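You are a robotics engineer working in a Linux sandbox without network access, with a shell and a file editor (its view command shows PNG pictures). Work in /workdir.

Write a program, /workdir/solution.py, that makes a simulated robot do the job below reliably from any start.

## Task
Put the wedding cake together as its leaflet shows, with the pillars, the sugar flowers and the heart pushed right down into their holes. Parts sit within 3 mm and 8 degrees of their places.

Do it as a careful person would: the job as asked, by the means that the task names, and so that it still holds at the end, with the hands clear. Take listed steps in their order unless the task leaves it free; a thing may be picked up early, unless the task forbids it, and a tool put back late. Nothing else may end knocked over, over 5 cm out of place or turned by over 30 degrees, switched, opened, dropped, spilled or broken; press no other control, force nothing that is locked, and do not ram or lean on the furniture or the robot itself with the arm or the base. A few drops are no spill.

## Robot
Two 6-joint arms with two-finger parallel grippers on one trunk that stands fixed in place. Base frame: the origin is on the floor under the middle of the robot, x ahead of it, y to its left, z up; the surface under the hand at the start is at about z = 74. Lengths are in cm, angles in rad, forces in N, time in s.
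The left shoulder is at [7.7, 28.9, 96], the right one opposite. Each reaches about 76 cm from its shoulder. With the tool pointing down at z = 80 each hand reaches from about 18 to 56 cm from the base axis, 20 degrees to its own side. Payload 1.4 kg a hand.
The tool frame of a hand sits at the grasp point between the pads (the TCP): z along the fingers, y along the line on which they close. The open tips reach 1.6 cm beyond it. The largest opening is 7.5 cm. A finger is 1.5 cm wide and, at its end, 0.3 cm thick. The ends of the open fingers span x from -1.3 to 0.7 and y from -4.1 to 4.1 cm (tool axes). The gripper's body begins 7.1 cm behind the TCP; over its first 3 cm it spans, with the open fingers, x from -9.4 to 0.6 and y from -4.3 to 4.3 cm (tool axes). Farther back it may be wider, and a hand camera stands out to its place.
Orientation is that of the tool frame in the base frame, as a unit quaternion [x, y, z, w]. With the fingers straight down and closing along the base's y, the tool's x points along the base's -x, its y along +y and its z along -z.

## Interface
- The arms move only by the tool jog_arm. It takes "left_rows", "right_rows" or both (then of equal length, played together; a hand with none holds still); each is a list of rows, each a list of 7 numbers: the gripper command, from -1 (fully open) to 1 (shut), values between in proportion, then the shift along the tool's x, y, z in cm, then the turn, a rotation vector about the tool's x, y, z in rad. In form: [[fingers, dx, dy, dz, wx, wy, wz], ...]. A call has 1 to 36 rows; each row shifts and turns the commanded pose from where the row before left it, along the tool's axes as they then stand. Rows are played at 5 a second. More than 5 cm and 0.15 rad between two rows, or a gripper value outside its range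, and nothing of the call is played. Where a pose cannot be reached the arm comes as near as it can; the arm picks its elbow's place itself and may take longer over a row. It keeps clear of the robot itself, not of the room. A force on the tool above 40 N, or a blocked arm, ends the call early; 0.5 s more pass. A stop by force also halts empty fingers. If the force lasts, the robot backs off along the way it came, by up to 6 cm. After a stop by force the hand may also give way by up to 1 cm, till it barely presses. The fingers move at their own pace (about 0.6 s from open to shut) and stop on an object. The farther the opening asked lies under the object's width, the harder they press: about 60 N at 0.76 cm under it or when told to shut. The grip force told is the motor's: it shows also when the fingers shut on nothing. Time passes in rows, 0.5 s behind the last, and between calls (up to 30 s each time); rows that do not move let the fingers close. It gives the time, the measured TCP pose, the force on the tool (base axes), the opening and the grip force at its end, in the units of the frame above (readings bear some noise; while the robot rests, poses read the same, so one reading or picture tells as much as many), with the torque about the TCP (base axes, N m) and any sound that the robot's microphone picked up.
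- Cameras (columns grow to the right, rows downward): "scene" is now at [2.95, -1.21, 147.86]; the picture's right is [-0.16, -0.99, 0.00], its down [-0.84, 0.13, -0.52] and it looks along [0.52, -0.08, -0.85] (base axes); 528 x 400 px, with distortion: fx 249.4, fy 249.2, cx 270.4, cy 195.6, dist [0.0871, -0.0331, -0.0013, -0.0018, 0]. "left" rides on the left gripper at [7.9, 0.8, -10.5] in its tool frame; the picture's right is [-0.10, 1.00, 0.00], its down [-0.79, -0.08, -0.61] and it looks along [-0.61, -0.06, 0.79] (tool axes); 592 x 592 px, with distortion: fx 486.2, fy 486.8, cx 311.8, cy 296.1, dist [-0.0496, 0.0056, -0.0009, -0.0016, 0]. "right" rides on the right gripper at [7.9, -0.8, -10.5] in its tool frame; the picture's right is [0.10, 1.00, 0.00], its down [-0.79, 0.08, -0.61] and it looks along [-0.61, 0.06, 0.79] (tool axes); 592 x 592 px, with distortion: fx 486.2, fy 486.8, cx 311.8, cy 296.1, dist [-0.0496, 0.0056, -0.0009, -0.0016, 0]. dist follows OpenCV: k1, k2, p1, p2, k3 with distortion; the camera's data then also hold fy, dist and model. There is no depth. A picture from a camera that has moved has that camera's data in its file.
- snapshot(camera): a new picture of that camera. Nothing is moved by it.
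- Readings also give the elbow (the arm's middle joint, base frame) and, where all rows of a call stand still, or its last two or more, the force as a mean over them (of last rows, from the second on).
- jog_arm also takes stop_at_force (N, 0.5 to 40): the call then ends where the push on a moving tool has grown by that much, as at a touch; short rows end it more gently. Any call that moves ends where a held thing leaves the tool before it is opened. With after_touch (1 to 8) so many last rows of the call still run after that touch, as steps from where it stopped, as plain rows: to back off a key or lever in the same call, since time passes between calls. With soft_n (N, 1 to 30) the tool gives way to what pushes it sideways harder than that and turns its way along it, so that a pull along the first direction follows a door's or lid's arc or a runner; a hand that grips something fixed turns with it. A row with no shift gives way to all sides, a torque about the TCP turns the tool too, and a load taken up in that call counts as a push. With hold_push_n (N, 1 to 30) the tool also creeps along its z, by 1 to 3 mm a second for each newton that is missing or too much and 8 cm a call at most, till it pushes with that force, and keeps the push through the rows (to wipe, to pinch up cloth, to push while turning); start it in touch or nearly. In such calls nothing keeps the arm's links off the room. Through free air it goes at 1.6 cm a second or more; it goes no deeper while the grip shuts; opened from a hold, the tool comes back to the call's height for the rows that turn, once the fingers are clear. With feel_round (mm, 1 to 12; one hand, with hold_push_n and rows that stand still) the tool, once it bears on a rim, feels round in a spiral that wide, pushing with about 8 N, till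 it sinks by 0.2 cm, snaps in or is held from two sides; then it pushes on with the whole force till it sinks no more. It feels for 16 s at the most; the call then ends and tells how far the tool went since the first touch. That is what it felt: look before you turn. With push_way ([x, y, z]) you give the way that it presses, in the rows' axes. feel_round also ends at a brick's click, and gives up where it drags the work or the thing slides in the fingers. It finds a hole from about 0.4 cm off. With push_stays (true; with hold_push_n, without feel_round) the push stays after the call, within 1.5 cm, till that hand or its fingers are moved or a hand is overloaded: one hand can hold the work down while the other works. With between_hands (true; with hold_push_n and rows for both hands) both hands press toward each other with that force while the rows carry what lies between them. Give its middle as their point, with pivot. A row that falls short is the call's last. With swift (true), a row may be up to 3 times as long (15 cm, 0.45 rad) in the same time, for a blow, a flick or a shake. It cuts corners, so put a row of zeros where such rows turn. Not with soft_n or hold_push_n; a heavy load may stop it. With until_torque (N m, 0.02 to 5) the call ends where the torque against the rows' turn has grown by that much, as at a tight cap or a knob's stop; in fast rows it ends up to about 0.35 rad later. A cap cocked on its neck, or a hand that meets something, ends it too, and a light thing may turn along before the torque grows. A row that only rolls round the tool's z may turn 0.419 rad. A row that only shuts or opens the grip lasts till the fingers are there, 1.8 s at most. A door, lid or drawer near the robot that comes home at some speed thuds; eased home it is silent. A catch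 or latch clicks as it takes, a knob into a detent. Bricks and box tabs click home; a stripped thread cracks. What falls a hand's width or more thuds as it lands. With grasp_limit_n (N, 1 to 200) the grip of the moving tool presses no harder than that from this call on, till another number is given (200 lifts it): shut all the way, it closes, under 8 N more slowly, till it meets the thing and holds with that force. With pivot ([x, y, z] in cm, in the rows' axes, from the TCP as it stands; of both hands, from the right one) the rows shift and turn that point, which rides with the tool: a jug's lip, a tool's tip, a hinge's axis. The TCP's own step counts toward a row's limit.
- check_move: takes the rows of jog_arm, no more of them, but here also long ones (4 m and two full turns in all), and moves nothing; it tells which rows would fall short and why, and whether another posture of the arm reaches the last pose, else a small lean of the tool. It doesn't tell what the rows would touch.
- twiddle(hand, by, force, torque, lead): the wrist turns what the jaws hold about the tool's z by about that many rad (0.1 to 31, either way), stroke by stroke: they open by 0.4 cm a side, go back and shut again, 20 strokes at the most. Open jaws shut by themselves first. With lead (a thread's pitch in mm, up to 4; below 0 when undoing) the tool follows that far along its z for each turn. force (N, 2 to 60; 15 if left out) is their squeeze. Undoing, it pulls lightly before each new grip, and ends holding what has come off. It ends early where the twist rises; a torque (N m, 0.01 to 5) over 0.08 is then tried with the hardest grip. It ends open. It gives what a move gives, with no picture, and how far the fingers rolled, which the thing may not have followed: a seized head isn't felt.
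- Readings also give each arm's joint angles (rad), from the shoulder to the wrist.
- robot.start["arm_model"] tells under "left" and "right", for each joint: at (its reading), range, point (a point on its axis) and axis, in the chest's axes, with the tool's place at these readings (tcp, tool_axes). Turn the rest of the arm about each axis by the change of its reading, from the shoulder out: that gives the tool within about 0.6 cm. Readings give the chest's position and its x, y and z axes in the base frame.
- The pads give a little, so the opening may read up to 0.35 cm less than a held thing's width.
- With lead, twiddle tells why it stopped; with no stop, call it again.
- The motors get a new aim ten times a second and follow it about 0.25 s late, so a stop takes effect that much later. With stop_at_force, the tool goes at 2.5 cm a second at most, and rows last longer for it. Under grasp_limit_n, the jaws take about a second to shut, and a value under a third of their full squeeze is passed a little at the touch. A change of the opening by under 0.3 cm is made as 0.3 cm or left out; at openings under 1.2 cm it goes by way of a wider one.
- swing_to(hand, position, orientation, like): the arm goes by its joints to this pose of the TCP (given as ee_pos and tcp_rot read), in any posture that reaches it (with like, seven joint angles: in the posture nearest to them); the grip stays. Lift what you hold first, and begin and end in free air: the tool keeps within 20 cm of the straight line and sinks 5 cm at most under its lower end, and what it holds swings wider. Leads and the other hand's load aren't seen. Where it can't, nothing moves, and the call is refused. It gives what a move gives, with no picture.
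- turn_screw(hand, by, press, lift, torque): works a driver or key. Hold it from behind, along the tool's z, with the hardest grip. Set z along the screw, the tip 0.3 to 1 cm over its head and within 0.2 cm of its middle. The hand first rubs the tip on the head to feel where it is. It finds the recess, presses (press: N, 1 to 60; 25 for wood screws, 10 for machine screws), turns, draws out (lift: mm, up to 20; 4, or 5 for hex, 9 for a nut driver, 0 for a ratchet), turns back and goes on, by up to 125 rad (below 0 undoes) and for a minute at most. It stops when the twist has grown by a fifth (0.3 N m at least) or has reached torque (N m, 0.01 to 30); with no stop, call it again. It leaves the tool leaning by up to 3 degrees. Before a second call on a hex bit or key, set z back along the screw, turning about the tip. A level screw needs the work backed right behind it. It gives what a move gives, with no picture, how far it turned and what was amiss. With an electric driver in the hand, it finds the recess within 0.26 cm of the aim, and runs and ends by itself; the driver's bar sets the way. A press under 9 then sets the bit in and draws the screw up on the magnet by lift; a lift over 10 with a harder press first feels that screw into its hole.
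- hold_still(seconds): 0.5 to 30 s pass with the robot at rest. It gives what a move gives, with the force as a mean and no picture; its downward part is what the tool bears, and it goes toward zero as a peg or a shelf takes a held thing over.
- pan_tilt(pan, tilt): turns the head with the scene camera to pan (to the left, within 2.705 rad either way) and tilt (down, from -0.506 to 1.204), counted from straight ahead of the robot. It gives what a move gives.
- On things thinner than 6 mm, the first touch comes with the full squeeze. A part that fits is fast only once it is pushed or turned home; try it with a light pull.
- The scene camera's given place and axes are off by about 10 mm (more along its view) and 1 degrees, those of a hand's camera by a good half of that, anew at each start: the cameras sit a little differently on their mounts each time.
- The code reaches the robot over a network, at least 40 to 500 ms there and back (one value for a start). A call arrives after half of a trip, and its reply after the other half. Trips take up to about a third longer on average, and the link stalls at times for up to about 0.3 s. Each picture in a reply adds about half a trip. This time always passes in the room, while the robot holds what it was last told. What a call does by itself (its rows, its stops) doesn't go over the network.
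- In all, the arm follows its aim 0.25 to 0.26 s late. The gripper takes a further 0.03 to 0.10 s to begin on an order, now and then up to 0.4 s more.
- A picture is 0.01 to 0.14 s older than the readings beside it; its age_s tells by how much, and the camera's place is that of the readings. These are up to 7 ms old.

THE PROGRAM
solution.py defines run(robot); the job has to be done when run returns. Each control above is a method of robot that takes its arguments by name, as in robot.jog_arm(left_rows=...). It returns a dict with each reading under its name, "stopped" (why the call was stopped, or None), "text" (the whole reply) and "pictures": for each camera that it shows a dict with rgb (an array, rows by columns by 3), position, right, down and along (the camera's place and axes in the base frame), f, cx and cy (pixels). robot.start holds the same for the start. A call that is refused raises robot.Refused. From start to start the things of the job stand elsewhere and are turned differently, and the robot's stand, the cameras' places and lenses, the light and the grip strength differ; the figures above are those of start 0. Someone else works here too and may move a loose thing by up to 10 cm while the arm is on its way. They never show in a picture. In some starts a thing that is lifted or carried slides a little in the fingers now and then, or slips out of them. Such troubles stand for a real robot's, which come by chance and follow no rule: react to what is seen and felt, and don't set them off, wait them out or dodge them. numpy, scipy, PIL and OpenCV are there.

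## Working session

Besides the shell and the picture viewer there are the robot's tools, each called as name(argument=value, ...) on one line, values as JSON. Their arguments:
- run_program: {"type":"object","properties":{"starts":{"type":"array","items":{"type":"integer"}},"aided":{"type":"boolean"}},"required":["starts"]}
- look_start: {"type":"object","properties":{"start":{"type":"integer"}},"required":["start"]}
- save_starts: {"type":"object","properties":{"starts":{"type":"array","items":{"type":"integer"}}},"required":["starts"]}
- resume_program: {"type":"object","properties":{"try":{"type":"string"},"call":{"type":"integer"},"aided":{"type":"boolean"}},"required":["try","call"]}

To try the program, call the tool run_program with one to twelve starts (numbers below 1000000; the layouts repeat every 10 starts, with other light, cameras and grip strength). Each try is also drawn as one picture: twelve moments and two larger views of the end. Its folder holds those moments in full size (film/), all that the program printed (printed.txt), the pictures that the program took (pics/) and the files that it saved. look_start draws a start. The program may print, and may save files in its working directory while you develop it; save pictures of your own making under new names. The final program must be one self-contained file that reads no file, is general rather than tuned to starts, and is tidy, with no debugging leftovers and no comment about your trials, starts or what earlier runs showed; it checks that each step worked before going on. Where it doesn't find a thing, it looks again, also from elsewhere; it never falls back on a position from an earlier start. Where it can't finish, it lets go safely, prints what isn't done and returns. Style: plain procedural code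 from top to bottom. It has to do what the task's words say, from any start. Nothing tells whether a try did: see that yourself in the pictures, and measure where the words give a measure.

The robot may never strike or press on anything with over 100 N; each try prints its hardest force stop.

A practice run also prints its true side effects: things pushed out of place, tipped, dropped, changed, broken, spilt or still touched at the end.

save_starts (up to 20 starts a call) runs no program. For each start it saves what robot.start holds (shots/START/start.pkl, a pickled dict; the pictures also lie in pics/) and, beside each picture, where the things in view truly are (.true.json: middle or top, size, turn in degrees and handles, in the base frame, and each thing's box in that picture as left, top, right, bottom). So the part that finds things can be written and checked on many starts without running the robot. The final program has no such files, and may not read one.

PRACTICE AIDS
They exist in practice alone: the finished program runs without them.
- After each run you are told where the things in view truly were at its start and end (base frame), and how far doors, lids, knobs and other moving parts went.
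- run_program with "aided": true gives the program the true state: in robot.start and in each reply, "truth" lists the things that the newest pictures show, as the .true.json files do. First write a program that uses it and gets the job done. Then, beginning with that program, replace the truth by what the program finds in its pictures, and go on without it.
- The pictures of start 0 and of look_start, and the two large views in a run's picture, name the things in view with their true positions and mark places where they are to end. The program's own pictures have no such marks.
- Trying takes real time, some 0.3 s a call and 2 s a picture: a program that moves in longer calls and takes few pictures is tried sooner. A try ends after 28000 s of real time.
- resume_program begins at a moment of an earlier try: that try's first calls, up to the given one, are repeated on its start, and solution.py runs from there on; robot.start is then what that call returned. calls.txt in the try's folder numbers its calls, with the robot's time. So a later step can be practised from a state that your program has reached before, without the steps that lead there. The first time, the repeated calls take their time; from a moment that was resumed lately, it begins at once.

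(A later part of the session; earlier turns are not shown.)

```bash
cd /workdir; ls; wc -l dev/c*.py dev/x_dev.py dev/z_end.py; cat dev/c1_kin.py dev/c15_parts.py dev/c2_move.py
```

```text
__pycache__
dev
mk
mont.py
pics
runs
shots
solution.py
start0
v
    97 dev/c15_parts.py
   158 dev/c1_kin.py
   190 dev/c2_move.py
   121 dev/c3_cal.py
   172 dev/c4_plan.py
   260 dev/c55_see.py
    98 dev/c5_grasp.py
   130 dev/c6_start.py
   133 dev/c7_aim.py
   295 dev/c85_seat.py
   192 dev/c8_fetch.py
    61 dev/c9_run.py
    66 dev/x_dev.py
     5 dev/z_end.py
  1978 total
from itertools import combinations
from types import SimpleNamespace as Record

import cv2
import numpy as np
from scipy.optimize import least_squares
from scipy.spatial.transform import Rotation

# Lengths are in cm, angles in rad, forces in N.

HANDS = ("left", "right")
UP = np.array([0.0, 0.0, 1.0])
TABLE_Z = 74.0
HEADINGS = np.radians(np.arange(0, 360, 10.0))

# The arm: shoulder offset, upper arm, forearm, wrist link, and the TCP as seen from the wrist.
SHOULDER, UPPER_ARM, FOREARM, WRIST = 2.0, 26.4, 25.225, 7.4
TOOL = np.array([4.4, 0.0, 16.63])
ELBOW_BEND = 0.2402
JOINT_LOW = np.array([-2.4, -1.535, 0.0, -1.296, -1.536, -2.059])
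JOINT_HIGH = np.array([2.4, 2.059, 2.814, 1.776, 1.536, 2.059])
STIFFNESS = np.array([80.0, 80.0, 80.0, 10.0, 10.0, 10.0])
FRICTION = np.array([0.006, 0.021, 0.012, 0.014, 0.013, 0.012])  # how far a joint trails its command
DROOP = np.array([0, 0, 0.005, 0, 0, 0])  # and how far it hangs below it
FINGERTIP = np.array([0.48, 3.97, 1.6])

# The errors that calibration finds for each arm: name, count and expected size.
ERRORS = (("cam_shift", [0.7] * 3), ("cam_turn", [0.01] * 3), ("zero", [0.006, 0.008, 0.007, 0.045, 0.03, 0.045]),
          ("sag", [1e-6, 0.003, 0.004, 0.006, 0.006, 1e-6]), ("play", [0.001] * 6),
          ("base_shift", [0.25] * 3), ("base_turn", [0.004] * 2))
ERROR_SIZE = np.concatenate([size for _, size in ERRORS])
USUAL_PLAY = np.array([0.0024, 0.0014, 0.0006, 0.0009, 0.001, 0.002])


def unit(v):
    v = np.asarray(v, float)
    return v / np.maximum(np.linalg.norm(v, axis=-1, keepdims=True), 1e-9)


def norm(v):
    return np.linalg.norm(v, axis=-1)


def turn(axis, angle):
    """Rotation matrices about the x (0), y (1) or z (2) axis."""
    angle = np.asarray(angle, float)
    i, j = (axis + 1) % 3, (axis + 2) % 3
    m = np.zeros(angle.shape + (3, 3))
    m[..., axis, axis] = 1
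    m[..., i, i] = m[..., j, j] = np.cos(angle)
    m[..., j, i] = np.sin(angle)
    m[..., i, j] = -m[..., j, i]
    return m


def rotation(vector):
    return Rotation.from_rotvec(vector).as_matrix()


def rotvec(matrix):
    return Rotation.from_matrix(matrix).as_rotvec()


def apply(matrices, vectors):
    return (matrices @ np.asarray(vectors, float)[..., None])[..., 0]


def leaning(heading, lean, roll=0.0):
    """The tool pointing down, tipped by `lean` toward the compass direction `heading`."""
    return turn(2, heading) @ turn(1, np.pi - np.asarray(lean)) @ turn(2, roll)


def chain(arm, q):
    """Nominal tool pose, joint points and joint axes for joint angles q (..., 6)."""
    r1 = turn(2, q[..., 0])
    r2 = r1 @ turn(1, q[..., 1])
    r3 = r2 @ turn(1, q[..., 2])
    r4 = r3 @ turn(1, q[..., 3])
    rot = r4 @ turn(0, q[..., 4]) @ turn(2, q[..., 5])
    shoulder = arm.base + SHOULDER * r1[..., 0]
    elbow = shoulder + UPPER_ARM * r2[..., 2]
    knuckle = elbow + FOREARM * r3[..., 2]
    wrist = knuckle + WRIST * r4[..., 2]
    points = np.stack([arm.base + 0 * wrist, shoulder, elbow, knuckle, wrist, wrist], -2)
    axes = np.stack([r1[..., 2], r1[..., 1], r1[..., 1], r1[..., 1], r4[..., 0], rot[..., 2]], -2)
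    return wrist + rot @ TOOL, rot, points, axes


def nominal_joints(arm, pos, rot):
    """Joint angles for nominal tool poses; NaN where the arm is too short."""
    w = pos - rot @ TOOL - arm.base
    q0 = np.arctan2(w[..., 1], w[..., 0])
    m = turn(2, -q0) @ rot
    pitch = (np.arctan2(m[..., 0, 2], m[..., 2, 2]) + 1) % (2 * np.pi) - 1
    r = np.hypot(w[..., 0], w[..., 1]) - SHOULDER - WRIST * np.sin(pitch)
    z = w[..., 2] - WRIST * np.cos(pitch)
    c = (r * r + z * z - UPPER_ARM ** 2 - FOREARM ** 2) / (2 * UPPER_ARM * FOREARM)
    q2 = np.where(np.abs(c) <= 1.003, np.arccos(np.clip(c, -1, 1)), np.nan)
    q1 = np.arctan2(r, z) - np.arctan2(FOREARM * np.sin(q2), UPPER_ARM + FOREARM * np.cos(q2))
    return np.stack([q0, q1, q2, pitch - q1 - q2, np.arcsin(np.clip(-m[..., 1, 2], -1, 1)),
                     np.arctan2(m[..., 1, 0], m[..., 1, 1])], -1)


def joint_room(q):
    """How far the nearest joint is from its limit; negative out of reach."""
    return np.nan_to_num(np.minimum(q - JOINT_LOW, JOINT_HIGH - q).min(-1), nan=-9.0)


def weight_torque(points, axes, middle, weight):
    """The torque (N m) on each joint from a weight that hangs at `middle`."""
    lever = middle[..., None, :] - points
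    return 0.01 * weight * (lever[..., 0] * axes[..., 1] - lever[..., 1] * axes[..., 0])


def gravity_torque(arm, q):
    pos, rot, points, axes = chain(arm, q)
    middles = [(points[..., i, :] + points[..., i + 1, :]) / 2 for i in (1, 2, 3)]
    middles += [points[..., 4, :] + reach * rot[..., 2] for reach in (1.0, 6.5)] + [pos]
    return sum((np.arange(6) <= link + 1) * weight_torque(points, axes, middle, weight)
               for link, (weight, middle) in enumerate(zip((12.8, 8.8, 4.4, 3.4, 7.8, arm.weight), middles)))


def set_errors(arm, values):
    arm.errors = values
    parts = np.split(values, np.cumsum([len(size) for _, size in ERRORS])[:-1])
    for (name, _), part in zip(ERRORS, parts):
        setattr(arm, name, part)
    arm.base_rot = rotation([*arm.base_turn, 0])
    arm.cam_pos = arm.mount_pos + arm.cam_shift
    arm.cam_rot = arm.mount_rot @ rotation(arm.cam_turn)


def true_pose(arm, q, heading=0.0, torque=None):
    """Where the tool really is at motor readings q, after the joints last moved by `heading`."""
    torque = gravity_torque(arm, q) if torque is None else torque
    pos, rot = chain(arm, q + arm.zero + arm.sag * torque - (USUAL_PLAY + arm.play) * heading)[:2]
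    return arm.base + arm.base_shift + (pos - arm.base) @ arm.base_rot.T, arm.base_rot @ rot


def joints_for(arm, pos, rot):
    """The motor readings at which the tool really has this pose."""
    pos = arm.base + (pos - arm.base - arm.base_shift) @ arm.base_rot
    q = nominal_joints(arm, pos, arm.base_rot.T @ rot) - arm.zero
    return q - arm.sag * gravity_torque(arm, q)


def make_arm(start, hand):
    side = 1 if hand == "left" else -1
    along = unit([-0.609, -0.0597 * side, 0.791])
    right = unit(np.cross(np.cross(along, [-0.0977 * side, 0.9952, 0]), along))
    first, second = start["arm_model"][hand]["point"][:2]
    arm = Record(name=hand, side=side, base=np.array([*first[:2], second[2]]) + start["chest position"],
                 mount_pos=np.array([7.92, 0.79 * side, -10.47]),
                 mount_rot=np.column_stack([right, np.cross(along, right), along]),
                 q=None, heading=np.zeros(6), grip=-1.0, sights=[], tips=None, load=None, weight=0.0,
                 stiction=FRICTION, trail=FRICTION, droop=DROOP)
    set_errors(arm, np.zeros(len(ERROR_SIZE)))
    return arm


# ---------------------------------------------------------------- the parts

GREEN, BLUE, WHITE, WOOD, LEAF, YELLOW, PINK, RED, DARK = 2 ** np.arange(9)
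PINCH = np.array([-0.15, 0.0, 1.0])  # the point between the pads at which parts are held


def ring(radius, degrees):
    return radius * np.column_stack([np.cos(np.radians(degrees)), np.sin(np.radians(degrees)), np.zeros(len(degrees))])


def turned(*profile):
    """Points on a body of revolution, from its (height, radius) pairs."""
    return np.vstack([ring(radius, np.arange(0, 360, 22.5)) + height * UP for height, radius in profile])


STEM = ((0, 0.15), (0.12, 0.25), (1.4, 0.25))
BUD_HOLES = ring(4.5, [60, 300, 180]) + 6.7 * UP


def flower(name, count, colour, radius, height, grip):
    head = turned(*[(2.3 + (height - 2.3) * h, radius * r) for h, r in
                    ((0, 0.4), (0.18, 0.78), (0.42, 1), (0.68, 0.95), (0.88, 0.68), (1, 0.3))])
    return Record(name=name, count=count, shape=((0, 2.4, 0.25), (2.4, height, radius)), grip=grip,
                  widths=(1.3 * radius, 2 * radius), squeeze=40, lean=0.5, headings=HEADINGS, turns=36,
                  weight=0, depth=2.4, edge=STEM, ribbon=None, middle=(2.3 + height) / 2,
                  spot=(colour | LEAF, radius, (75.2, 76.2, 77.4, 78.2)),
                  looks=((colour, head), (WHITE, turned((0, 0.25), (2.0, 0.25))),
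                         (LEAF, turned((2.15, 0.3), (2.45, 0.55 * radius)))))


# shape: cylinders (from, to, radius) above the foot. grip: the height at which it is gripped.
# widths: the least and most that it measures there. lean, headings: how the hand best leans on it, from which sides.
# turns: in how many turns about its axis it looks the same. depth: how far it goes into or over its place.
# edge: the profile (height, radius) of its lower end. ribbon: the same of a tier's ribbon's upper edge.
# spot: the colour, radius and levels at which its `middle` is searched. looks: convex pieces and their colours.
LARGE_ROSE = flower("large rose", 1, RED, 2.05, 5.4, 3.9)
ROSE = flower("rose", 6, PINK, 1.35, 4.4, 3.55)
BUD = flower("rosebud", 3, YELLOW, 1.15, 4.1, 3.45)
HEART_EDGE = ((0.3, 2.4), (1.75, 3.85), (2.05, 4.55), (1.75, 5.3), (1.0, 5.55))
HEART = Record(name="heart", count=1, shape=((0, 2.6, 0.3), (2.6, 5.6, 2.1)), grip=4.6,
               widths=(0.7, 4.1), squeeze=30, lean=0.55, headings=HEADINGS[::9], turns=2,
               weight=0, depth=1.6, edge=STEM, ribbon=None, middle=4.2, spot=(YELLOW, 1.2, (74.8, 79.8)),
               looks=((YELLOW, np.array([(x, side * y, z) for y, z in HEART_EDGE for x in (-0.35, 0.35) for side in (-1, 1)])),
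                      (YELLOW, turned((1.6, 0.55), (2.5, 0.55)))))
PILLAR = Record(name="pillar", count=3, shape=((0, 12.5, 0.8),), grip=9.0,
                widths=(1.3, 1.6), squeeze=40, lean=0.3, headings=HEADINGS, turns=36,
                weight=0, depth=7.0, edge=((0, 0.52), (0.6, 0.8), (3.5, 0.8)), ribbon=None,
                middle=8.0, spot=(WHITE, 0.8, (74.8, 82.5)), looks=((WHITE, turned((3.0, 0.8), (12.5, 0.8))),))
COLLAR = Record(name="collar", count=3, shape=((0, 1.6, 1.35),), grip=1.1,
                widths=(2.2, 2.7), squeeze=40, lean=0.4, headings=HEADINGS, turns=36,
                weight=0, depth=5.5, edge=((0, 1.35), (1.6, 1.35)), ribbon=None, middle=0.8, spot=(YELLOW, 1.45, (75.0,)),
                looks=((YELLOW, turned((0, 1.35), (1.6, 1.35))), (~YELLOW, turned((0.9, 0.55)))))
MIDDLE_TIER = Record(name="middle tier", count=1,
                     shape=((0, 1.0, 5.0), (1.0, 1.4, 6.9), (1.4, 6.7, 6.1), (6.7, 9.5, 0.6)), grip=7.9,
                     widths=(0.9, 1.2), squeeze=11.5, lean=0.6, headings=HEADINGS[3::6], turns=3,
                     weight=4.0, depth=1.0, edge=((1.0, 6.9), (1.4, 6.9)), ribbon=(2.95, 6.0),
                     middle=4.0, spot=(WHITE | PINK, 6.8, (78.0,)),
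                     looks=((WHITE | PINK, turned((1.0, 6.9), (1.4, 6.9), (6.3, 6.1), (6.7, 5.7))),))
TOP_TIER = Record(name="top tier", count=1, shape=((0, 5.2, 2.85),), grip=3.9,
                  widths=(4.3, 5.5), squeeze=4, lean=0.5, headings=HEADINGS, turns=36,
                  weight=0.75, depth=2.8, edge=((0, 2.9), (0.3, 2.95)), ribbon=(1.5, 2.75),
                  middle=2.6, spot=(WHITE | PINK, 3.0, (76.6,)),
                  looks=((WHITE | PINK, turned((0.1, 2.95), (4.9, 2.75), (5.2, 2.45))),))
FLOWERS = (LARGE_ROSE, ROSE, BUD)
TIERS = (MIDDLE_TIER, TOP_TIER)  # these are soft, and narrower along the closing line while they are gripped
KINDS = (*TIERS, PILLAR, HEART, COLLAR, *FLOWERS)


def make_thing(kind, foot, axis=UP, yaw=0.0):
    return Record(kind=kind, foot=np.array(foot, float), axis=unit(axis), yaw=yaw, grip=kind.grip, widths=kind.widths,
                  squash=np.eye(3), seated=False, quality=0.0)


def middle_of(thing):
    return thing.foot + thing.kind.middle * thing.axis


def tipped_to(axis):
    """The least rotation that takes the vertical to this axis."""
    hinge = np.array([-axis[1], axis[0], 0.0])
    return rotation((unit(hinge) if norm(hinge) > 1e-6 else np.array([1.0, 0, 0])) * np.arctan2(norm(hinge), axis[2]))


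def frame_of(thing):
    return tipped_to(thing.axis) @ turn(2, thing.yaw)


def held(arm):
    """The arm's load, which is known in the tool frame, as a thing in the base frame."""
    frame = arm.rot @ arm.load.frame
    spoke = frame[:, 0] @ tipped_to(frame[:, 2])
    thing = make_thing(arm.load.kind, arm.pos + arm.rot @ arm.load.foot, frame[:, 2], np.arctan2(spoke[1], spoke[0]))
    if thing.kind in TIERS:
        thing.squash -= np.clip(1 - arm.gap / thing.kind.widths[1], 0, 0.25) * np.outer(arm.rot[:, 1], arm.rot[:, 1])
    return thing


# ---------------------------------------------------------------- moving and looking

def take_readings(world, reply):
    world.reply = reply
    for arm in world.arms.values():
        q = nominal_joints(arm, np.array(reply[arm.name + "_ee_pos"]),
                           Rotation.from_quat(reply[arm.name + "_tcp_rot"]).as_matrix())
        if arm.q is not None:
            arm.heading = np.where(np.abs(q - arm.q) > 0.004, np.sign(q - arm.q), arm.heading)
        arm.q = q
        arm.pos, arm.rot = true_pose(arm, q, arm.heading)
        arm.gap = reply[arm.name + "_finger_gap"]
        arm.force = np.array(reply[arm.name + "_force"])


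def rows_through(arm, aims, grip):
    """Rows for jog_arm that lead the commanded pose through these joint angles."""
    pos, rot = chain(arm, np.vstack([arm.aim, aims]))[:2]
    back = rot[:-1].transpose(0, 2, 1)
    steps = np.hstack([apply(back, np.diff(pos, axis=0)), rotvec(back @ rot[1:])])
    return [[float(grip), *map(float, step)] for step in steps]


def effort(arm, way):
    """The length of each step of a way through joint angles, in rows at full speed."""
    pos, rot = chain(arm, way)[:2]
    turns = np.arccos(np.clip(((rot[..., :-1, :, :] * rot[..., 1:, :, :]).sum((-1, -2)) - 1) / 2, -1, 1))
    return np.maximum(norm(np.diff(pos, axis=-2)) / 4.8, turns / 0.145)


def spaced(arm, start, aims, longest=1.0):
    """The way from `start` through the joint angles, cut into steps of at most so many rows."""
    out = []
    for aim in aims:
        count = int(8 * effort(arm, np.linspace(start, aim, 9)).max() / longest) + 1
        out.extend(np.linspace(start, aim, count + 1)[1:])
        start = aim
    return np.array(out)


def take_over(world, arm):
    """Make the arm's present pose its commanded one, which is unknown at first and after a stop."""
    arm.aim = arm.q
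    pos, rot = chain(arm, arm.q)[:2]
    try:
        take_readings(world, world.robot.swing_to(hand=arm.name, position=pos.tolist(),
                                                  orientation=Rotation.from_matrix(rot).as_quat().tolist()))
    except world.robot.Refused:
        pass


def play(world, arm, aims, **options):
    """Command the joint angles, one in each row. Tells whether all of them were played."""
    pos, _, points, axes = chain(arm, np.array(aims))
    aims = aims - arm.droop - weight_torque(points, axes, pos, arm.weight) / STIFFNESS
    aims = spaced(arm, arm.aim, np.clip(aims, JOINT_LOW + 0.005, JOINT_HIGH - 0.005))
    for first in range(0, len(aims), 36):
        part = aims[first:first + 36]
        reply = world.robot.jog_arm(**{arm.name + "_rows": rows_through(arm, part, arm.grip)}, **options)
        arm.aim = part[-1]
        take_readings(world, reply)
        if reply["stopped"] or "out of reach" in reply["text"]:
            take_over(world, arm)
            return False
    return True


def strain(arm, q):
    """Each joint's friction at joint angles q, as a share of its usual one: the shoulder's grows with its load."""
    return np.where(np.arange(6) == 1, (np.abs(gravity_torque(arm, q)) + 2) / 10, 1)


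def glide(world, arm, aims, speed=0.85, touching=False):
    """Ease through the joint angles, leading each joint by its friction, which is learned in free air."""
    way = np.vstack([arm.q, spaced(arm, arm.q, aims, 0.25)])
    gone = np.concatenate([[0], np.cumsum(effort(arm, way) + 1e-6)])
    count = np.ceil(gone[-1] / speed + 2.2)
    row = np.arange(count)
    pace = np.minimum(1, np.minimum((row + 0.6) / 2.2, (count - row - 0.4) / 3))
    q = np.column_stack([np.interp(np.cumsum(pace) / pace.sum() * gone[-1], gone, joint) for joint in way.T])
    turning = np.clip(np.diff(np.vstack([arm.q, q]), axis=0) / pace[:, None] / 0.003, -1, 1)
    led = q + turning * arm.trail * strain(arm, q)
    if not play(world, arm, np.vstack([led, led[-1], led[-1], q[-1]])):
        return False
    DEV.glides.append((arm.name, speed, count, q[-1], q[-1] - way[0], turning[-1], q[-1] - arm.q, arm.trail, bool(arm.load), arm.droop))  #D
    if not touching:
        last_way = np.trunc(turning[-3:].mean(0))
        short = np.clip(q[-1] - arm.q, -0.01, 0.01) * last_way
        arm.trail = np.clip(arm.trail + 0.12 * short, 0.3 * FRICTION, 2.2 * FRICTION)
        arm.droop = np.clip(arm.droop - 0.1 * short * last_way, -1.2 * FRICTION, 1.2 * FRICTION)
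    return True


def straight_way(arm, start, goal, count):
    """Joint angles (..., count, 6) on which the tool goes straight from one posture to another."""
    (p, r), (p_goal, r_goal) = chain(arm, start)[:2], chain(arm, goal)[:2]
    share = np.linspace(0, 1, count)[:, None]
    turns = rotvec(np.nan_to_num(np.swapaxes(r, -1, -2) @ r_goal).reshape(-1, 3, 3)).reshape(p.shape)
    steps = rotation((turns[..., None, :] * share).reshape(-1, 3)).reshape(p.shape[:-1] + (count, 3, 3))
    return nominal_joints(arm, p[..., None, :] + (p_goal - p)[..., None, :] * share, r[..., None, :, :] @ steps)


def slide(world, arm, pos, rot, speed=0.5, touching=False):
    """Go straight to a pose, or as far toward it as the arm reaches."""
    goal = joints_for(arm, pos, rot)
    if joint_room(goal) < 0:
        share = np.linspace(0, 1, 12)[:, None]
        way = joints_for(arm, arm.pos + share * (pos - arm.pos), rot)
        goal = np.vstack([arm.q, way[joint_room(way) > 0]])[-1]
    way = straight_way(arm, arm.q, goal, 7)[1:]
    return glide(world, arm, np.vstack([way[joint_room(way) > 0], goal]), speed, touching)


def levers(arm, point):
    """How far a point of the tool goes for a turn of each joint, (3, 6)."""
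    pos, rot, points, axes = chain(arm, arm.q + arm.zero)
    return np.cross(axes, pos + rot @ point - points).T


def nudge(world, arm, point, target, within=0.06, height_within=0.2, tries=6):
    """Bring a point of the tool right to a target by short pulses that overcome the joints' stiction."""
    for attempt in range(tries + 1):
        miss = target - arm.pos - arm.rot @ point
        if attempt == tries or norm(miss[:2]) < within and abs(miss[2]) < height_within:
            return miss
        lever, start, wanted = levers(arm, point), arm.q, np.zeros(6)
        if abs(miss[2]) > height_within:
            wanted[[1, 3, 4]] = np.linalg.solve(lever[:, [1, 3, 4]], miss)
        else:
            wanted[[3, 4]] = np.linalg.solve(lever[:2, [3, 4]], miss[:2])
        wanted = np.clip(wanted, -0.06, 0.06) * (np.abs(wanted) * norm(lever.T) > within / 2)
        far, way = np.abs(wanted) > 0.012, np.sign(wanted)
        lead = way * arm.stiction * strain(arm, start)
        play(world, arm, [start + lead + wanted * np.where(far, 1.2, 2.2), start + wanted + 0.8 * far * lead, start + wanted])
        DEV.nudges.append((arm.name, start, wanted, arm.q - start, arm.stiction, arm.trail, arm.droop, arm.weight, DEV.n))  #D
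        short = np.clip(way * (wanted - (arm.q - start)), -0.004, 0.004)
        arm.stiction = np.clip(arm.stiction + 0.7 * short, 0.5 * FRICTION, 2.2 * FRICTION)


def set_opening(world, arm, gap, squeeze=None):
    arm.grip = float(np.clip(1 - 2 * gap / 7.5, -1, 1))
    play(world, arm, [arm.q], **({} if squeeze is None else {"grasp_limit_n": squeeze}))


def look(world, arm=None):
    """A new picture from this arm's camera, or from the head's, with the camera's corrected pose."""
    name = arm.name if arm else "scene"
    shot = world.robot.snapshot(camera=name)["pictures"][name]
    view = Record(arm=arm, rgb=np.asarray(shot["rgb"]), colours=None, dist=np.array(shot.get("dist", np.zeros(5)), float),
                  matrix=np.array([[shot["f"], 0, shot["cx"]], [0, shot.get("fy", shot["f"]), shot["cy"]], [0, 0, 1]]),
                  pos=np.array(shot["position"], float), rot=np.column_stack([shot["right"], shot["down"], shot["along"]]))
    if arm:
        rot = view.rot @ arm.mount_rot.T
        view.q = nominal_joints(arm, view.pos - rot @ arm.mount_pos, rot)
        view.heading, view.gap = arm.heading, arm.gap
        place_view(view)
    return view


def place_view(view):
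    view.tool_pos, view.tool_rot = true_pose(view.arm, view.q, view.heading)
    view.pos = view.tool_pos + view.tool_rot @ view.arm.cam_pos
    view.rot = view.tool_rot @ view.arm.cam_rot


def project(view, points):
    """Pixels of base-frame points (..., 3)."""
    local = (np.asarray(points, float) - view.pos) @ view.rot
    depth = np.maximum(local[..., 2], 0.5)
    x, y = np.clip(local[..., 0] / depth, -1.6, 1.6), np.clip(local[..., 1] / depth, -1.6, 1.6)
    k1, k2, p1, p2, k3 = view.dist
    r2 = x * x + y * y
    gain = 1 + r2 * (k1 + r2 * (k2 + r2 * k3))
    u = x * gain + 2 * p1 * x * y + p2 * (r2 + 2 * x * x)
    v = y * gain + p1 * (r2 + 2 * y * y) + 2 * p2 * x * y
    return np.stack([view.matrix[0, 0] * u + view.matrix[0, 2], view.matrix[1, 1] * v + view.matrix[1, 2]], -1)


def straighten(view, pixels):
    """Pixels as points (x, y, 1) in the camera's frame."""
    flat = cv2.undistortPoints(np.asarray(pixels, float).reshape(-1, 1, 2), view.matrix, view.dist)
    return np.hstack([flat[:, 0], np.ones((len(flat), 1))])


def on_level(view, pixels, z):
    """Where the rays through these pixels meet the level plane at height z."""
    rays = straighten(view, pixels) @ view.rot.T
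    return view.pos + rays * (z - view.pos[2]) / np.minimum(rays[:, 2:], -1e-3)
```

```bash
cd /workdir; cat dev/c3_cal.py dev/c4_plan.py dev/c5_grasp.py
```

```text
# ---------------------------------------------------------------- calibrating on the bottom tier

CAKE_TOP, PILLAR_TOP, MIDDLE_TOP, DOWEL_TOP, SUMMIT = 82.2, 87.7, 93.4, 96.2, 98.6

# The bottom tier's holes: six for roses, three for pillars, one for the large rose.
CAKE_HOLES = np.vstack([ring(8.1, [30, 90, 150, 210, 270, 330]), ring(4.6, [0, 120, 240]), [[0, 0, 0]]])
HOLE_WIDTHS = np.array([0.6] * 6 + [1.7] * 3 + [0.6])


def cake_holes(cake):
    return CAKE_HOLES @ turn(2, cake[2]).T + [cake[0], cake[1], CAKE_TOP]


def dark_spots(view):
    """Round dark spots on an even, lighter ground: column, row and area of each."""
    grey = cv2.GaussianBlur(view.rgb.astype(np.float32).mean(2), (0, 0), 0.8)
    ground = cv2.morphologyEx(grey, cv2.MORPH_CLOSE, np.ones((75, 75), np.uint8))
    count, labels, stats, _ = cv2.connectedComponentsWithStats((grey < 0.62 * ground).astype(np.uint8))
    spots = []
    for i in range(1, count):
        x, y, w, h, area = stats[i]
        if area < 15 or max(w, h) > 85 or area < 0.5 * w * h or min(x, y) < 6 \
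                or x + w > grey.shape[1] - 6 or y + h > grey.shape[0] - 6:
            continue
        box = np.s_[y - 6:y + h + 6, x - 6:x + w + 6]
        spot = (labels[box] == i).astype(np.uint8)
        near = cv2.dilate(spot, np.ones((7, 7), np.uint8))
        around = grey[box][cv2.dilate(spot, np.ones((13, 13), np.uint8)) > near]
        level = np.median(around)
        if around.min() < 0.72 * level or level < 45 or grey[box][spot > 0].min() > 0.45 * level:
            continue
        weight = np.clip((0.85 - grey[box] / level) / 0.4, 0, 1) * near
        rows, columns = np.mgrid[box]
        spots.append([(columns * weight).sum() / weight.sum(), (rows * weight).sum() / weight.sum(), weight.sum()])
    return np.array(spots).reshape(-1, 3)


def holes_on_level(view, z, spots=None):
    """The dark spots taken as holes in a level top at height z: pixels, places and widths."""
    spots = dark_spots(view) if spots is None else spots
    if not len(spots):
        return np.zeros((0, 2)), np.zeros((0, 3)), np.zeros(0)
    places = on_level(view, spots[:, :2], z)
    depth = (places - view.pos) @ view.rot[:, 2]
    area = spots[:, 2] * np.abs(depth) ** 3 / abs(view.pos[2] - z) / view.matrix[0, 0] ** 2
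    return spots[:, :2], places, 2 * np.sqrt(area / np.pi)


def match_holes(view, holes, widths, reach):
    """Pair the picture's holes with the known ones, which may seem shifted by up to `reach`."""
    pixels, places, seen_widths = holes_on_level(view, holes[0, 2])
    unlike = 99 * (np.abs(np.log(seen_widths[:, None] / widths)) > 0.4)
    offsets = places[:, None] - holes
    slack = 0.3 + 0.28 * reach
    best, pairs = 0, (pixels[:0], np.zeros(0, int))
    for shift in offsets[norm(offsets) + unlike < reach]:
        misses = norm(offsets - shift) + unlike
        good = misses.min(1) < slack
        score = (1.3 * slack - misses.min(1)[good]).sum()
        if score > best:
            best, pairs = score, (pixels[good], misses.argmin(1)[good])
    return pairs


def find_fingertips(views):
    """The two open fingertips, as the dark points that stay put from picture to picture."""
    grey = np.percentile([view.rgb.mean(2) for view in views], 93, axis=0).astype(np.float32)
    level = 0.28 * np.median(grey[150:200, 200:420]) + 0.72 * np.percentile(grey[300:420], 10)
    fine = cv2.resize(grey[150:350], None, fx=4, fy=4)
    _, labels, stats, _ = cv2.connectedComponentsWithStats((fine < level).astype(np.uint8))
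    tips = []
    for i in 1 + np.argsort(-stats[1:, 4])[:2]:
        rows, columns = np.nonzero(labels[:, 400:2000] == i)
        if len(rows):
            tips.append([(columns[rows < rows.min() + 12].mean() + 400.5) / 4 - 0.5, rows.min() / 4 + 149.5])
    tips = np.array(sorted(tips))
    if len(tips) < 2 or not 220 < tips[1, 0] - tips[0, 0] < 350 or abs(tips[1, 1] - tips[0, 1]) > 45:
        return None
    return straighten(views[0], tips)[:, :2]


def calibrate(world):
    """Fit both arms' errors and the cake's place to all sights of the cake's holes so far."""
    arms = [arm for arm in world.arms.values() if arm.sights]
    data = []
    for arm in arms:
        q, heading = (np.array([getattr(sight, key) for sight in arm.sights]) for key in ("q", "heading"))
        which = np.concatenate([np.full(len(sight.holes), i) for i, sight in enumerate(arm.sights)])
        data.append((q, heading, gravity_torque(arm, q), which, np.concatenate([s.holes for s in arm.sights]),
                     np.vstack([sight.rays for sight in arm.sights])))

    def misses(values):
        out = [values[3:], (values[:3] - world.cake_guess) / [4, 4, 0.2]]
        holes = cake_holes(values[:3])
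        for arm, part, (q, heading, torque, which, index, rays) in zip(arms, values[3:].reshape(len(arms), -1), data):
            set_errors(arm, part * ERROR_SIZE)
            pos, rot = true_pose(arm, q, heading, torque)
            local = (np.einsum("nji,nj->ni", rot[which], holes[index] - pos[which]) - arm.cam_pos) @ arm.cam_rot
            out.append(486 * (local[:, :2] / local[:, 2:] - rays).ravel())
            if arm.tips is not None:
                local = (FINGERTIP * [[1, -1, 1], [1, 1, 1]] - arm.cam_pos) @ arm.cam_rot
                out.append(900 * (local[:, :2] / local[:, 2:] - arm.tips).ravel())
        return np.concatenate(out)

    first = np.concatenate([world.cake] + [arm.errors / ERROR_SIZE for arm in arms])
    fit = least_squares(misses, first, loss="soft_l1", f_scale=2.5, max_nfev=25)
    world.cake = fit.x[:3]
    left = misses(fit.x)[len(first):]
    take_readings(world, world.reply)
    return float(np.percentile(np.abs(left), 95))


def add_sight(world, view, reach):
    pixels, index = match_holes(view, cake_holes(world.cake), HOLE_WIDTHS, reach)
    if len(set(index)) == len(index) >= 5:
        view.arm.sights.append(Record(q=view.q, heading=view.heading, holes=index,
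                                      rays=straighten(view, pixels)[:, :2]))
        return True
    return False


# ---------------------------------------------------------------- keeping clear

# A finger as rows of balls: z, radius and the x of each ball.
FINGER = ((1.3, 0.3, (-0.3, 0.25)), (0.5, 0.35, (-0.95, -0.3, 0.3)), (-0.5, 0.45, (-1.6, -0.7, 0.25)),
          (-1.8, 0.6, (-2.3, -1.05, 0.15)), (-3.3, 0.8, (-3.1, -1.55, 0.0)), (-5.0, 0.95, (-4.1, -2.05, 0.0)),
          (-6.5, 1.1, (-5.0, -2.5, 0.0)))
PALM = [(x, y, -8.7, 1.9) for x in (-7.8, -5.3, -2.8, -0.3) for y in (-4.3, -1.5, 1.5, 4.3)]
MOTOR = [(-4.4, 0, -12, 3.4), (-4.4, 0, -15.5, 3.6), (-4.4, 0, -19, 3.6)]
BRACKET = [(x, 0, -12, 1.3) for x in (0.5, 3.0, 5.5)]
BODY = [(-6, 0, 0, 20, 46, 2.5, 91.5), (6, 30, 0, 0, 0, 6.5, 102), (6, -30, 0, 0, 0, 6.5, 102)]


def hand_balls(arm, gap):
    """Balls (x, y, z, radius) that cover a hand, in its tool frame."""
    fingers = [(x, side * (gap / 2 + r), z, r) for z, r, xs in FINGER for x in xs for side in (-1, 1)]
    return np.array(fingers + PALM + MOTOR + BRACKET + [(8.6, 0.8 * arm.side, -11.4, 2.2)])


def arm_balls(arm, q, gap):
    """Middles (..., n, 3) and radii of the balls that cover the whole arm at joint angles q."""
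    pos, rot = true_pose(arm, q)
    hand = hand_balls(arm, gap)
    joints = chain(arm, q + arm.zero)[2]
    links = [joints[..., i, :] * (1 - s) + joints[..., i + 1, :] * s
             for i, shares in ((3, (0.5, 1.0)), (2, (0.2, 0.4, 0.6, 0.8, 1.0)), (1, (0.3, 0.55, 0.8, 1.0)))
             for s in shares]
    middles = np.concatenate([pos[..., None, :] + hand[:, :3] @ np.swapaxes(rot, -1, -2), np.stack(links, -2)], -2)
    return middles, np.concatenate([hand[:, 3], np.full(len(links), 4.8)])


def distance_to(solids, points, flat=0.0):
    """From points (or level discs of radius `flat`) to the nearest solid.

    A solid stands on the table: x, y, yaw, half length, half width, rounding and top.
    """
    nearest = points[..., 2] - TABLE_Z
    for x, y, yaw, length, width, rounding, top in solids:
        dx, dy, c, s = points[..., 0] - x, points[..., 1] - y, np.cos(yaw), np.sin(yaw)
        along, across = np.abs(c * dx + s * dy) - length, np.abs(c * dy - s * dx) - width
        beside = np.hypot(np.maximum(along, 0), np.maximum(across, 0)) - rounding - flat \
            + np.minimum(np.maximum(along, across), 0)
        above = points[..., 2] - top
        nearest = np.minimum(nearest, np.where((beside > 0) & (above > 0), np.hypot(beside, above), np.maximum(beside, above)))
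    return nearest


def between_arms(first, second):
    """The gap between sets of balls: the first (..., n, 3), the second (m, 3)."""
    (a, a_radii), (b, b_radii) = first, second
    squares = (a * a).sum(-1)[..., None] + (b * b).sum(-1) - 2 * a @ b.T
    return (np.sqrt(np.maximum(squares, 0)) - a_radii[:, None] - b_radii).min((-1, -2))


def solids_of(world, things, gripped=None):
    """The fixtures and these things as solids, but for the piece that is to be gripped at this point."""
    solids = BODY + [solid for fixture in world.fixtures.values() for solid in fixture]
    for thing in things:
        upright, lying = abs(thing.axis[2]), norm(thing.axis[:2])
        for low, high, radius in thing.kind.shape:
            middle, half = thing.foot + thing.axis * (low + high) / 2, (high - low) / 2
            if gripped is None or norm(gripped - middle) > half or norm(np.cross(gripped - middle, thing.axis)) > 0.01:
                solids.append((*middle[:2], np.arctan2(thing.axis[1], thing.axis[0]), half * lying, radius * (1 - upright),
                               radius * upright, middle[2] + half * upright + radius * lying))
    return solids


def clearance(world, arm, q, gap=None, gripped=None, loaded=True, alone=False):
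    """The room around the arm and its load at joint angles q (..., 6); -9 out of reach."""
    room = np.full(q.shape[:-1], -9.0)
    good = (joint_room(q) > 0.04) & (np.nan_to_num(q[..., 2]) > 0.2)
    if good.any():
        other = other_arm(world, arm)
        solids = solids_of(world, world.things + ([held(other)] if other.load else []), gripped)
        middles, radii = arm_balls(arm, q[good], arm.gap if gap is None else gap)
        free = (distance_to(solids, middles[:, :-4]) - radii[:-4]).min(-1)
        if loaded and arm.load:
            pos, rot = true_pose(arm, q[good])
            for low, high, radius in arm.load.kind.shape:
                ball = min(radius, (high - low) / 2)
                heights = np.linspace(low + ball, high - ball, int((high - low) / 1.6) + 1)[:, None]
                points = pos[:, None] + (arm.load.foot + heights * arm.load.frame[:, 2]) @ np.swapaxes(rot, -1, -2)
                free = np.minimum(free, distance_to(solids, points, radius - ball).min(-1) - ball)
        if not alone:
            free = np.minimum(free, between_arms((middles, radii), arm_balls(other, other.q, other.gap)) - 3.0)
        room[good] = free
    return room


def other_arm(world, arm):
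    return world.arms[HANDS[arm.name == "left"]]


def find_route(world, arm, goal, margin=3.0):
    """Joint angles that lead to the goal with room to spare, a heavy load upright; None if there are none."""
    ends = np.array([arm.q, goal])
    (pos, rot), end_room = chain(arm, ends)[:2], clearance(world, arm, ends)
    stops = ends[:, None] + np.zeros((2, 400, 6))
    spread = np.linspace(0, 1, 400)[:, None]
    for end in (0, 1):
        shift = world.random.uniform([-22, -14, 0], [6, 14, 22], (400, 3)) * spread ** 0.7
        shift += (pos[1 - end] - pos[end]) * world.random.uniform(0, 0.4, (400, 1)) * spread
        tip = turn(1, world.random.uniform(-0.9, 0.2, 400) * spread[:, 0] * (arm.weight == 0))
        stops[end] = nominal_joints(arm, pos[end] + shift, rot[end] @ tip)
    corners = np.stack([arm.q + 0 * stops[0], *stops, goal + 0 * stops[0]], 1)
    corners[0, 1:3] = ends
    corners = corners[(joint_room(corners[:, 1:3]).min(1) > 0) | (np.arange(400) == 0)]
    if arm.weight:
        ways = straight_way(arm, corners[:, :-1], corners[:, 1:], 12).reshape(len(corners), -1, 6)
    else:
        ways = np.linspace(corners[:, :-1], corners[:, 1:], 12, axis=2).reshape(len(corners), -1, 6)
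    ways = ways[joint_room(ways[:, 1:]).min(1) > 0.0]
    best, route = -0.9 * margin, None
    for way in ways[np.argsort(effort(arm, ways).sum(1))]:
        way = np.vstack([arm.q, spaced(arm, arm.q, way[1:], 0.45)]) if effort(arm, way).max() > 0.45 else way
        points = chain(arm, way)[0]
        wanted = np.minimum(margin, (np.maximum(end_room, -1) - 0.3 + 0.3 * norm(points[:, None] - pos)).min(1))
        room = clearance(world, arm, way[2:])
        spare = np.where(room < np.minimum(wanted[2:], 0.8), -9, room - wanted[2:]).min()
        if spare > best:
            best, route = spare, way
        if spare > -0.3:
            break
    return route


def travel(world, arm, goal):
    """Go to the joint angles around whatever is in the way. Tells whether the arm got there."""
    route = find_route(world, arm, goal) if joint_room(goal) > 0 else None
    return route is not None and glide(world, arm, route, 0.5 if arm.weight else 0.9)


def park(world, arm):
    goal = np.array([0.75 * arm.side, -0.3, 1.6, 1.4, 0, 0])
    return norm(arm.q - goal) < 0.1 or travel(world, arm, goal)


def travel_to_best(world, arm, postures, scores):
    """Go to the best of the postures to which there is a way. Gives its number, or None."""
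    scores = np.array(scores, float)
    for _ in range(4):
        if not len(scores) or scores.max() < -8:
            break
        best = scores.argmax()
        if travel(world, arm, postures[best]):
            return best
        scores[norm(postures - postures[best]) < 0.25] = -9
    return None


def viewpoints(world, arm, target, near, far, rows=(-0.35, -0.2), count=9000):
    """Postures that put the target in the picture, clear of the fingers, with their lines of sight and distances."""
    random = world.random.uniform
    facing = np.arctan2(*(target - arm.base)[1::-1])
    rots = leaning(facing + random(-2.4, 2.4, count), random(-0.5, 1.6, count), random(-1.8, 1.8, count))
    rays = apply(rots @ arm.cam_rot, unit(random([-0.1, rows[0], 1], [0.1, rows[1], 1], (count, 3))))
    distances = random(near, far, count)
    q = joints_for(arm, target - rays * distances[:, None] - rots @ arm.cam_pos, rots)
    good = np.flatnonzero((joint_room(q) > 0.08) & (rays[:, 2] < 0))[:1500]
    good = good[clearance(world, arm, q[good]) > 1.8]
    return q[good], rays[good], distances[good]


def open_view(world, arm, target, rays, without=None):
    """How widely the lines of sight to the target pass everything else, the other arm too."""
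    back = np.array([1.0, 1.6, 2.3, 3, 4, 5, 6, 7, 8.5, 10, 12, 14, 17, 20])
    points = target - rays[:, None] * back[:, None]
    other = other_arm(world, arm)
    middles, radii = arm_balls(other, other.q, other.gap)
    solids = solids_of(world, [thing for thing in world.things if thing is not without])
    return np.minimum(distance_to(solids, points), (norm(points[:, :, None] - middles) - radii).min(-1)).min(-1)


# ---------------------------------------------------------------- choosing postures

SEAT_LEANS = np.radians(np.arange(10, 81, 10.0))
ANY_LEANS = np.radians(np.arange(-170, 181, 10.0))
LYING = 1.2  # the tilt of a flower that rests on its head and the end of its stem


def open_gap(thing):
    return np.clip(thing.widths[1] + 1.4, 2.4, 7.5)


def ease_of(q):
    """A preference for postures away from the joints' limits and from the stretched arm."""
    return np.minimum(joint_room(q), 0.3) + np.minimum(np.nan_to_num(q[..., 2]), 0.7) \
        - 0.1 * np.nan_to_num(np.abs(q[..., 4:])).sum(-1)


def rate(world, arm, pos, rot, steps, gripped=None, least=-0.1):
    """How good many tool poses are over steps of (rise, way back along the fingers, opening); -9 if they won't do."""
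    room = np.full(len(pos), 9.0)
    for rise, back, gap in steps:
        live = room > least
        q = joints_for(arm, pos[live] + rise * UP - back * rot[live, :, 2], rot[live])
        room[live] = np.minimum(room[live], clearance(world, arm, q, gap, gripped, loaded=False, alone=True))
    return np.where(room > least, np.interp(room, (-1, 0, 0.6), (-3, 0, 1.2)) + ease_of(joints_for(arm, pos, rot)), -9)


def seat_scores(world, arm, seat, foot, rots):
    """How good these orientations of the tool are for putting a part, held with its foot there, into the seat."""
    depth, width = seat.travel, seat.kind.widths[1]
    steps = ((-depth, 0, width + 0.6), (-depth / 2, 0, width), (0, 0, width), (2.2, 0, width), (-depth, 3.5, width + 0.6))
    return rate(world, arm, seat.point - rots @ foot, rots, steps)


def seat_merits(world, seat):
    """For each hand, how good each lean on the part and each side to grip it from is for this seat."""
    kind, merits = seat.kind, {hand: [] for hand in HANDS}
    for lean in SEAT_LEANS:
        rots = leaning(world.cake[2] + kind.headings, lean)
        for hand, arm in world.arms.items():
            scores = seat_scores(world, arm, seat, PINCH - kind.grip * rots[0, 2], rots)
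            merits[hand].append(np.tile(scores.reshape(kind.turns, -1).max(0), kind.turns) - 0.8 * abs(lean - kind.lean))
    return {hand: np.array(merit) for hand, merit in merits.items()}


def grasp_scores(world, arm, thing, rots, least=-0.1):
    """How good these orientations of the tool are for gripping a part and lifting it."""
    gap, point = open_gap(thing), grip_point(thing)
    steps = ((0, 0, gap), (0, 2, gap), (0, 4.5, gap), (lift_for(world, thing), 0, thing.widths[1]))
    return rate(world, arm, point - rots @ PINCH, rots, steps, point, least) - np.abs(rots[:, 2, 1])


def grip_point(thing):
    return thing.foot + thing.grip * thing.axis


def lift_for(world, thing):
    """How far the thing has to be lifted to come clear of its holder."""
    return 1.5 + max(support_at(world, grip_point(thing) + UP) - thing.foot[2], 0)


def best_grasp(world, thing, merits, leans=SEAT_LEANS):
    """The best way to grip the thing across its axis, given each hand's merit at each lean."""
    best = Record(score=-9.0, thing=thing)
    for hand, merit in merits.items():
        arm, useful = world.arms[hand], merit > -4
        if useful.any():
            rots = frame_of(thing) @ leaning(thing.kind.headings, leans[:, None])[useful]
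            scores = grasp_scores(world, arm, thing, rots) + merit[useful]
            if scores.max() > best.score:
                best = Record(score=scores.max(), thing=thing, arm=arm, rot=rots[scores.argmax()],
                              grip=thing.grip, widths=thing.widths)
    return best


def grasp_to_lay_down(world, thing):
    """The best grip that only serves to lay the part down elsewhere."""
    slant = np.abs(ANY_LEANS - LYING * (thing.kind in FLOWERS) - 0.15)
    slant = np.minimum(slant, np.abs(ANY_LEANS + LYING - 0.15))
    merit = np.tile(3 - 1.5 * np.maximum(slant[:, None] - 0.65, 0), len(thing.kind.headings))
    return best_grasp(world, thing, dict.fromkeys(HANDS, merit), ANY_LEANS)


def grasp_in_corner(world, thing):
    """Such a grip for a part that is hemmed in: askew, by a flower's stem, or brushing what is beside it."""
    best, kind = Record(score=-9.0, thing=thing), thing.kind
    across = frame_of(thing) @ leaning(HEADINGS, ANY_LEANS[:, None]).reshape(-1, 3, 3)
    ways = [(kind.grip, kind.widths, 0.0)] + [(kind.grip, kind.widths, 0.45), (1.0, (0.5, 0.6), 0.0)] * (kind in FLOWERS)
    for grip, widths, skew in ways:
        trial = Record(**dict(vars(thing), grip=grip, widths=widths))
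        rots = across @ rotation(world.random.uniform(-1, 1, (len(across), 3)) * [skew, 0.1, skew])
        for arm in world.arms.values():
            scores = grasp_scores(world, arm, trial, rots, -0.6) + 2 - np.abs(rots[:, :, 1] @ thing.axis)
            if scores.max() > best.score:
                best = Record(score=scores.max(), thing=thing, arm=arm, rot=rots[scores.argmax()], grip=grip, widths=widths)
    return best
```

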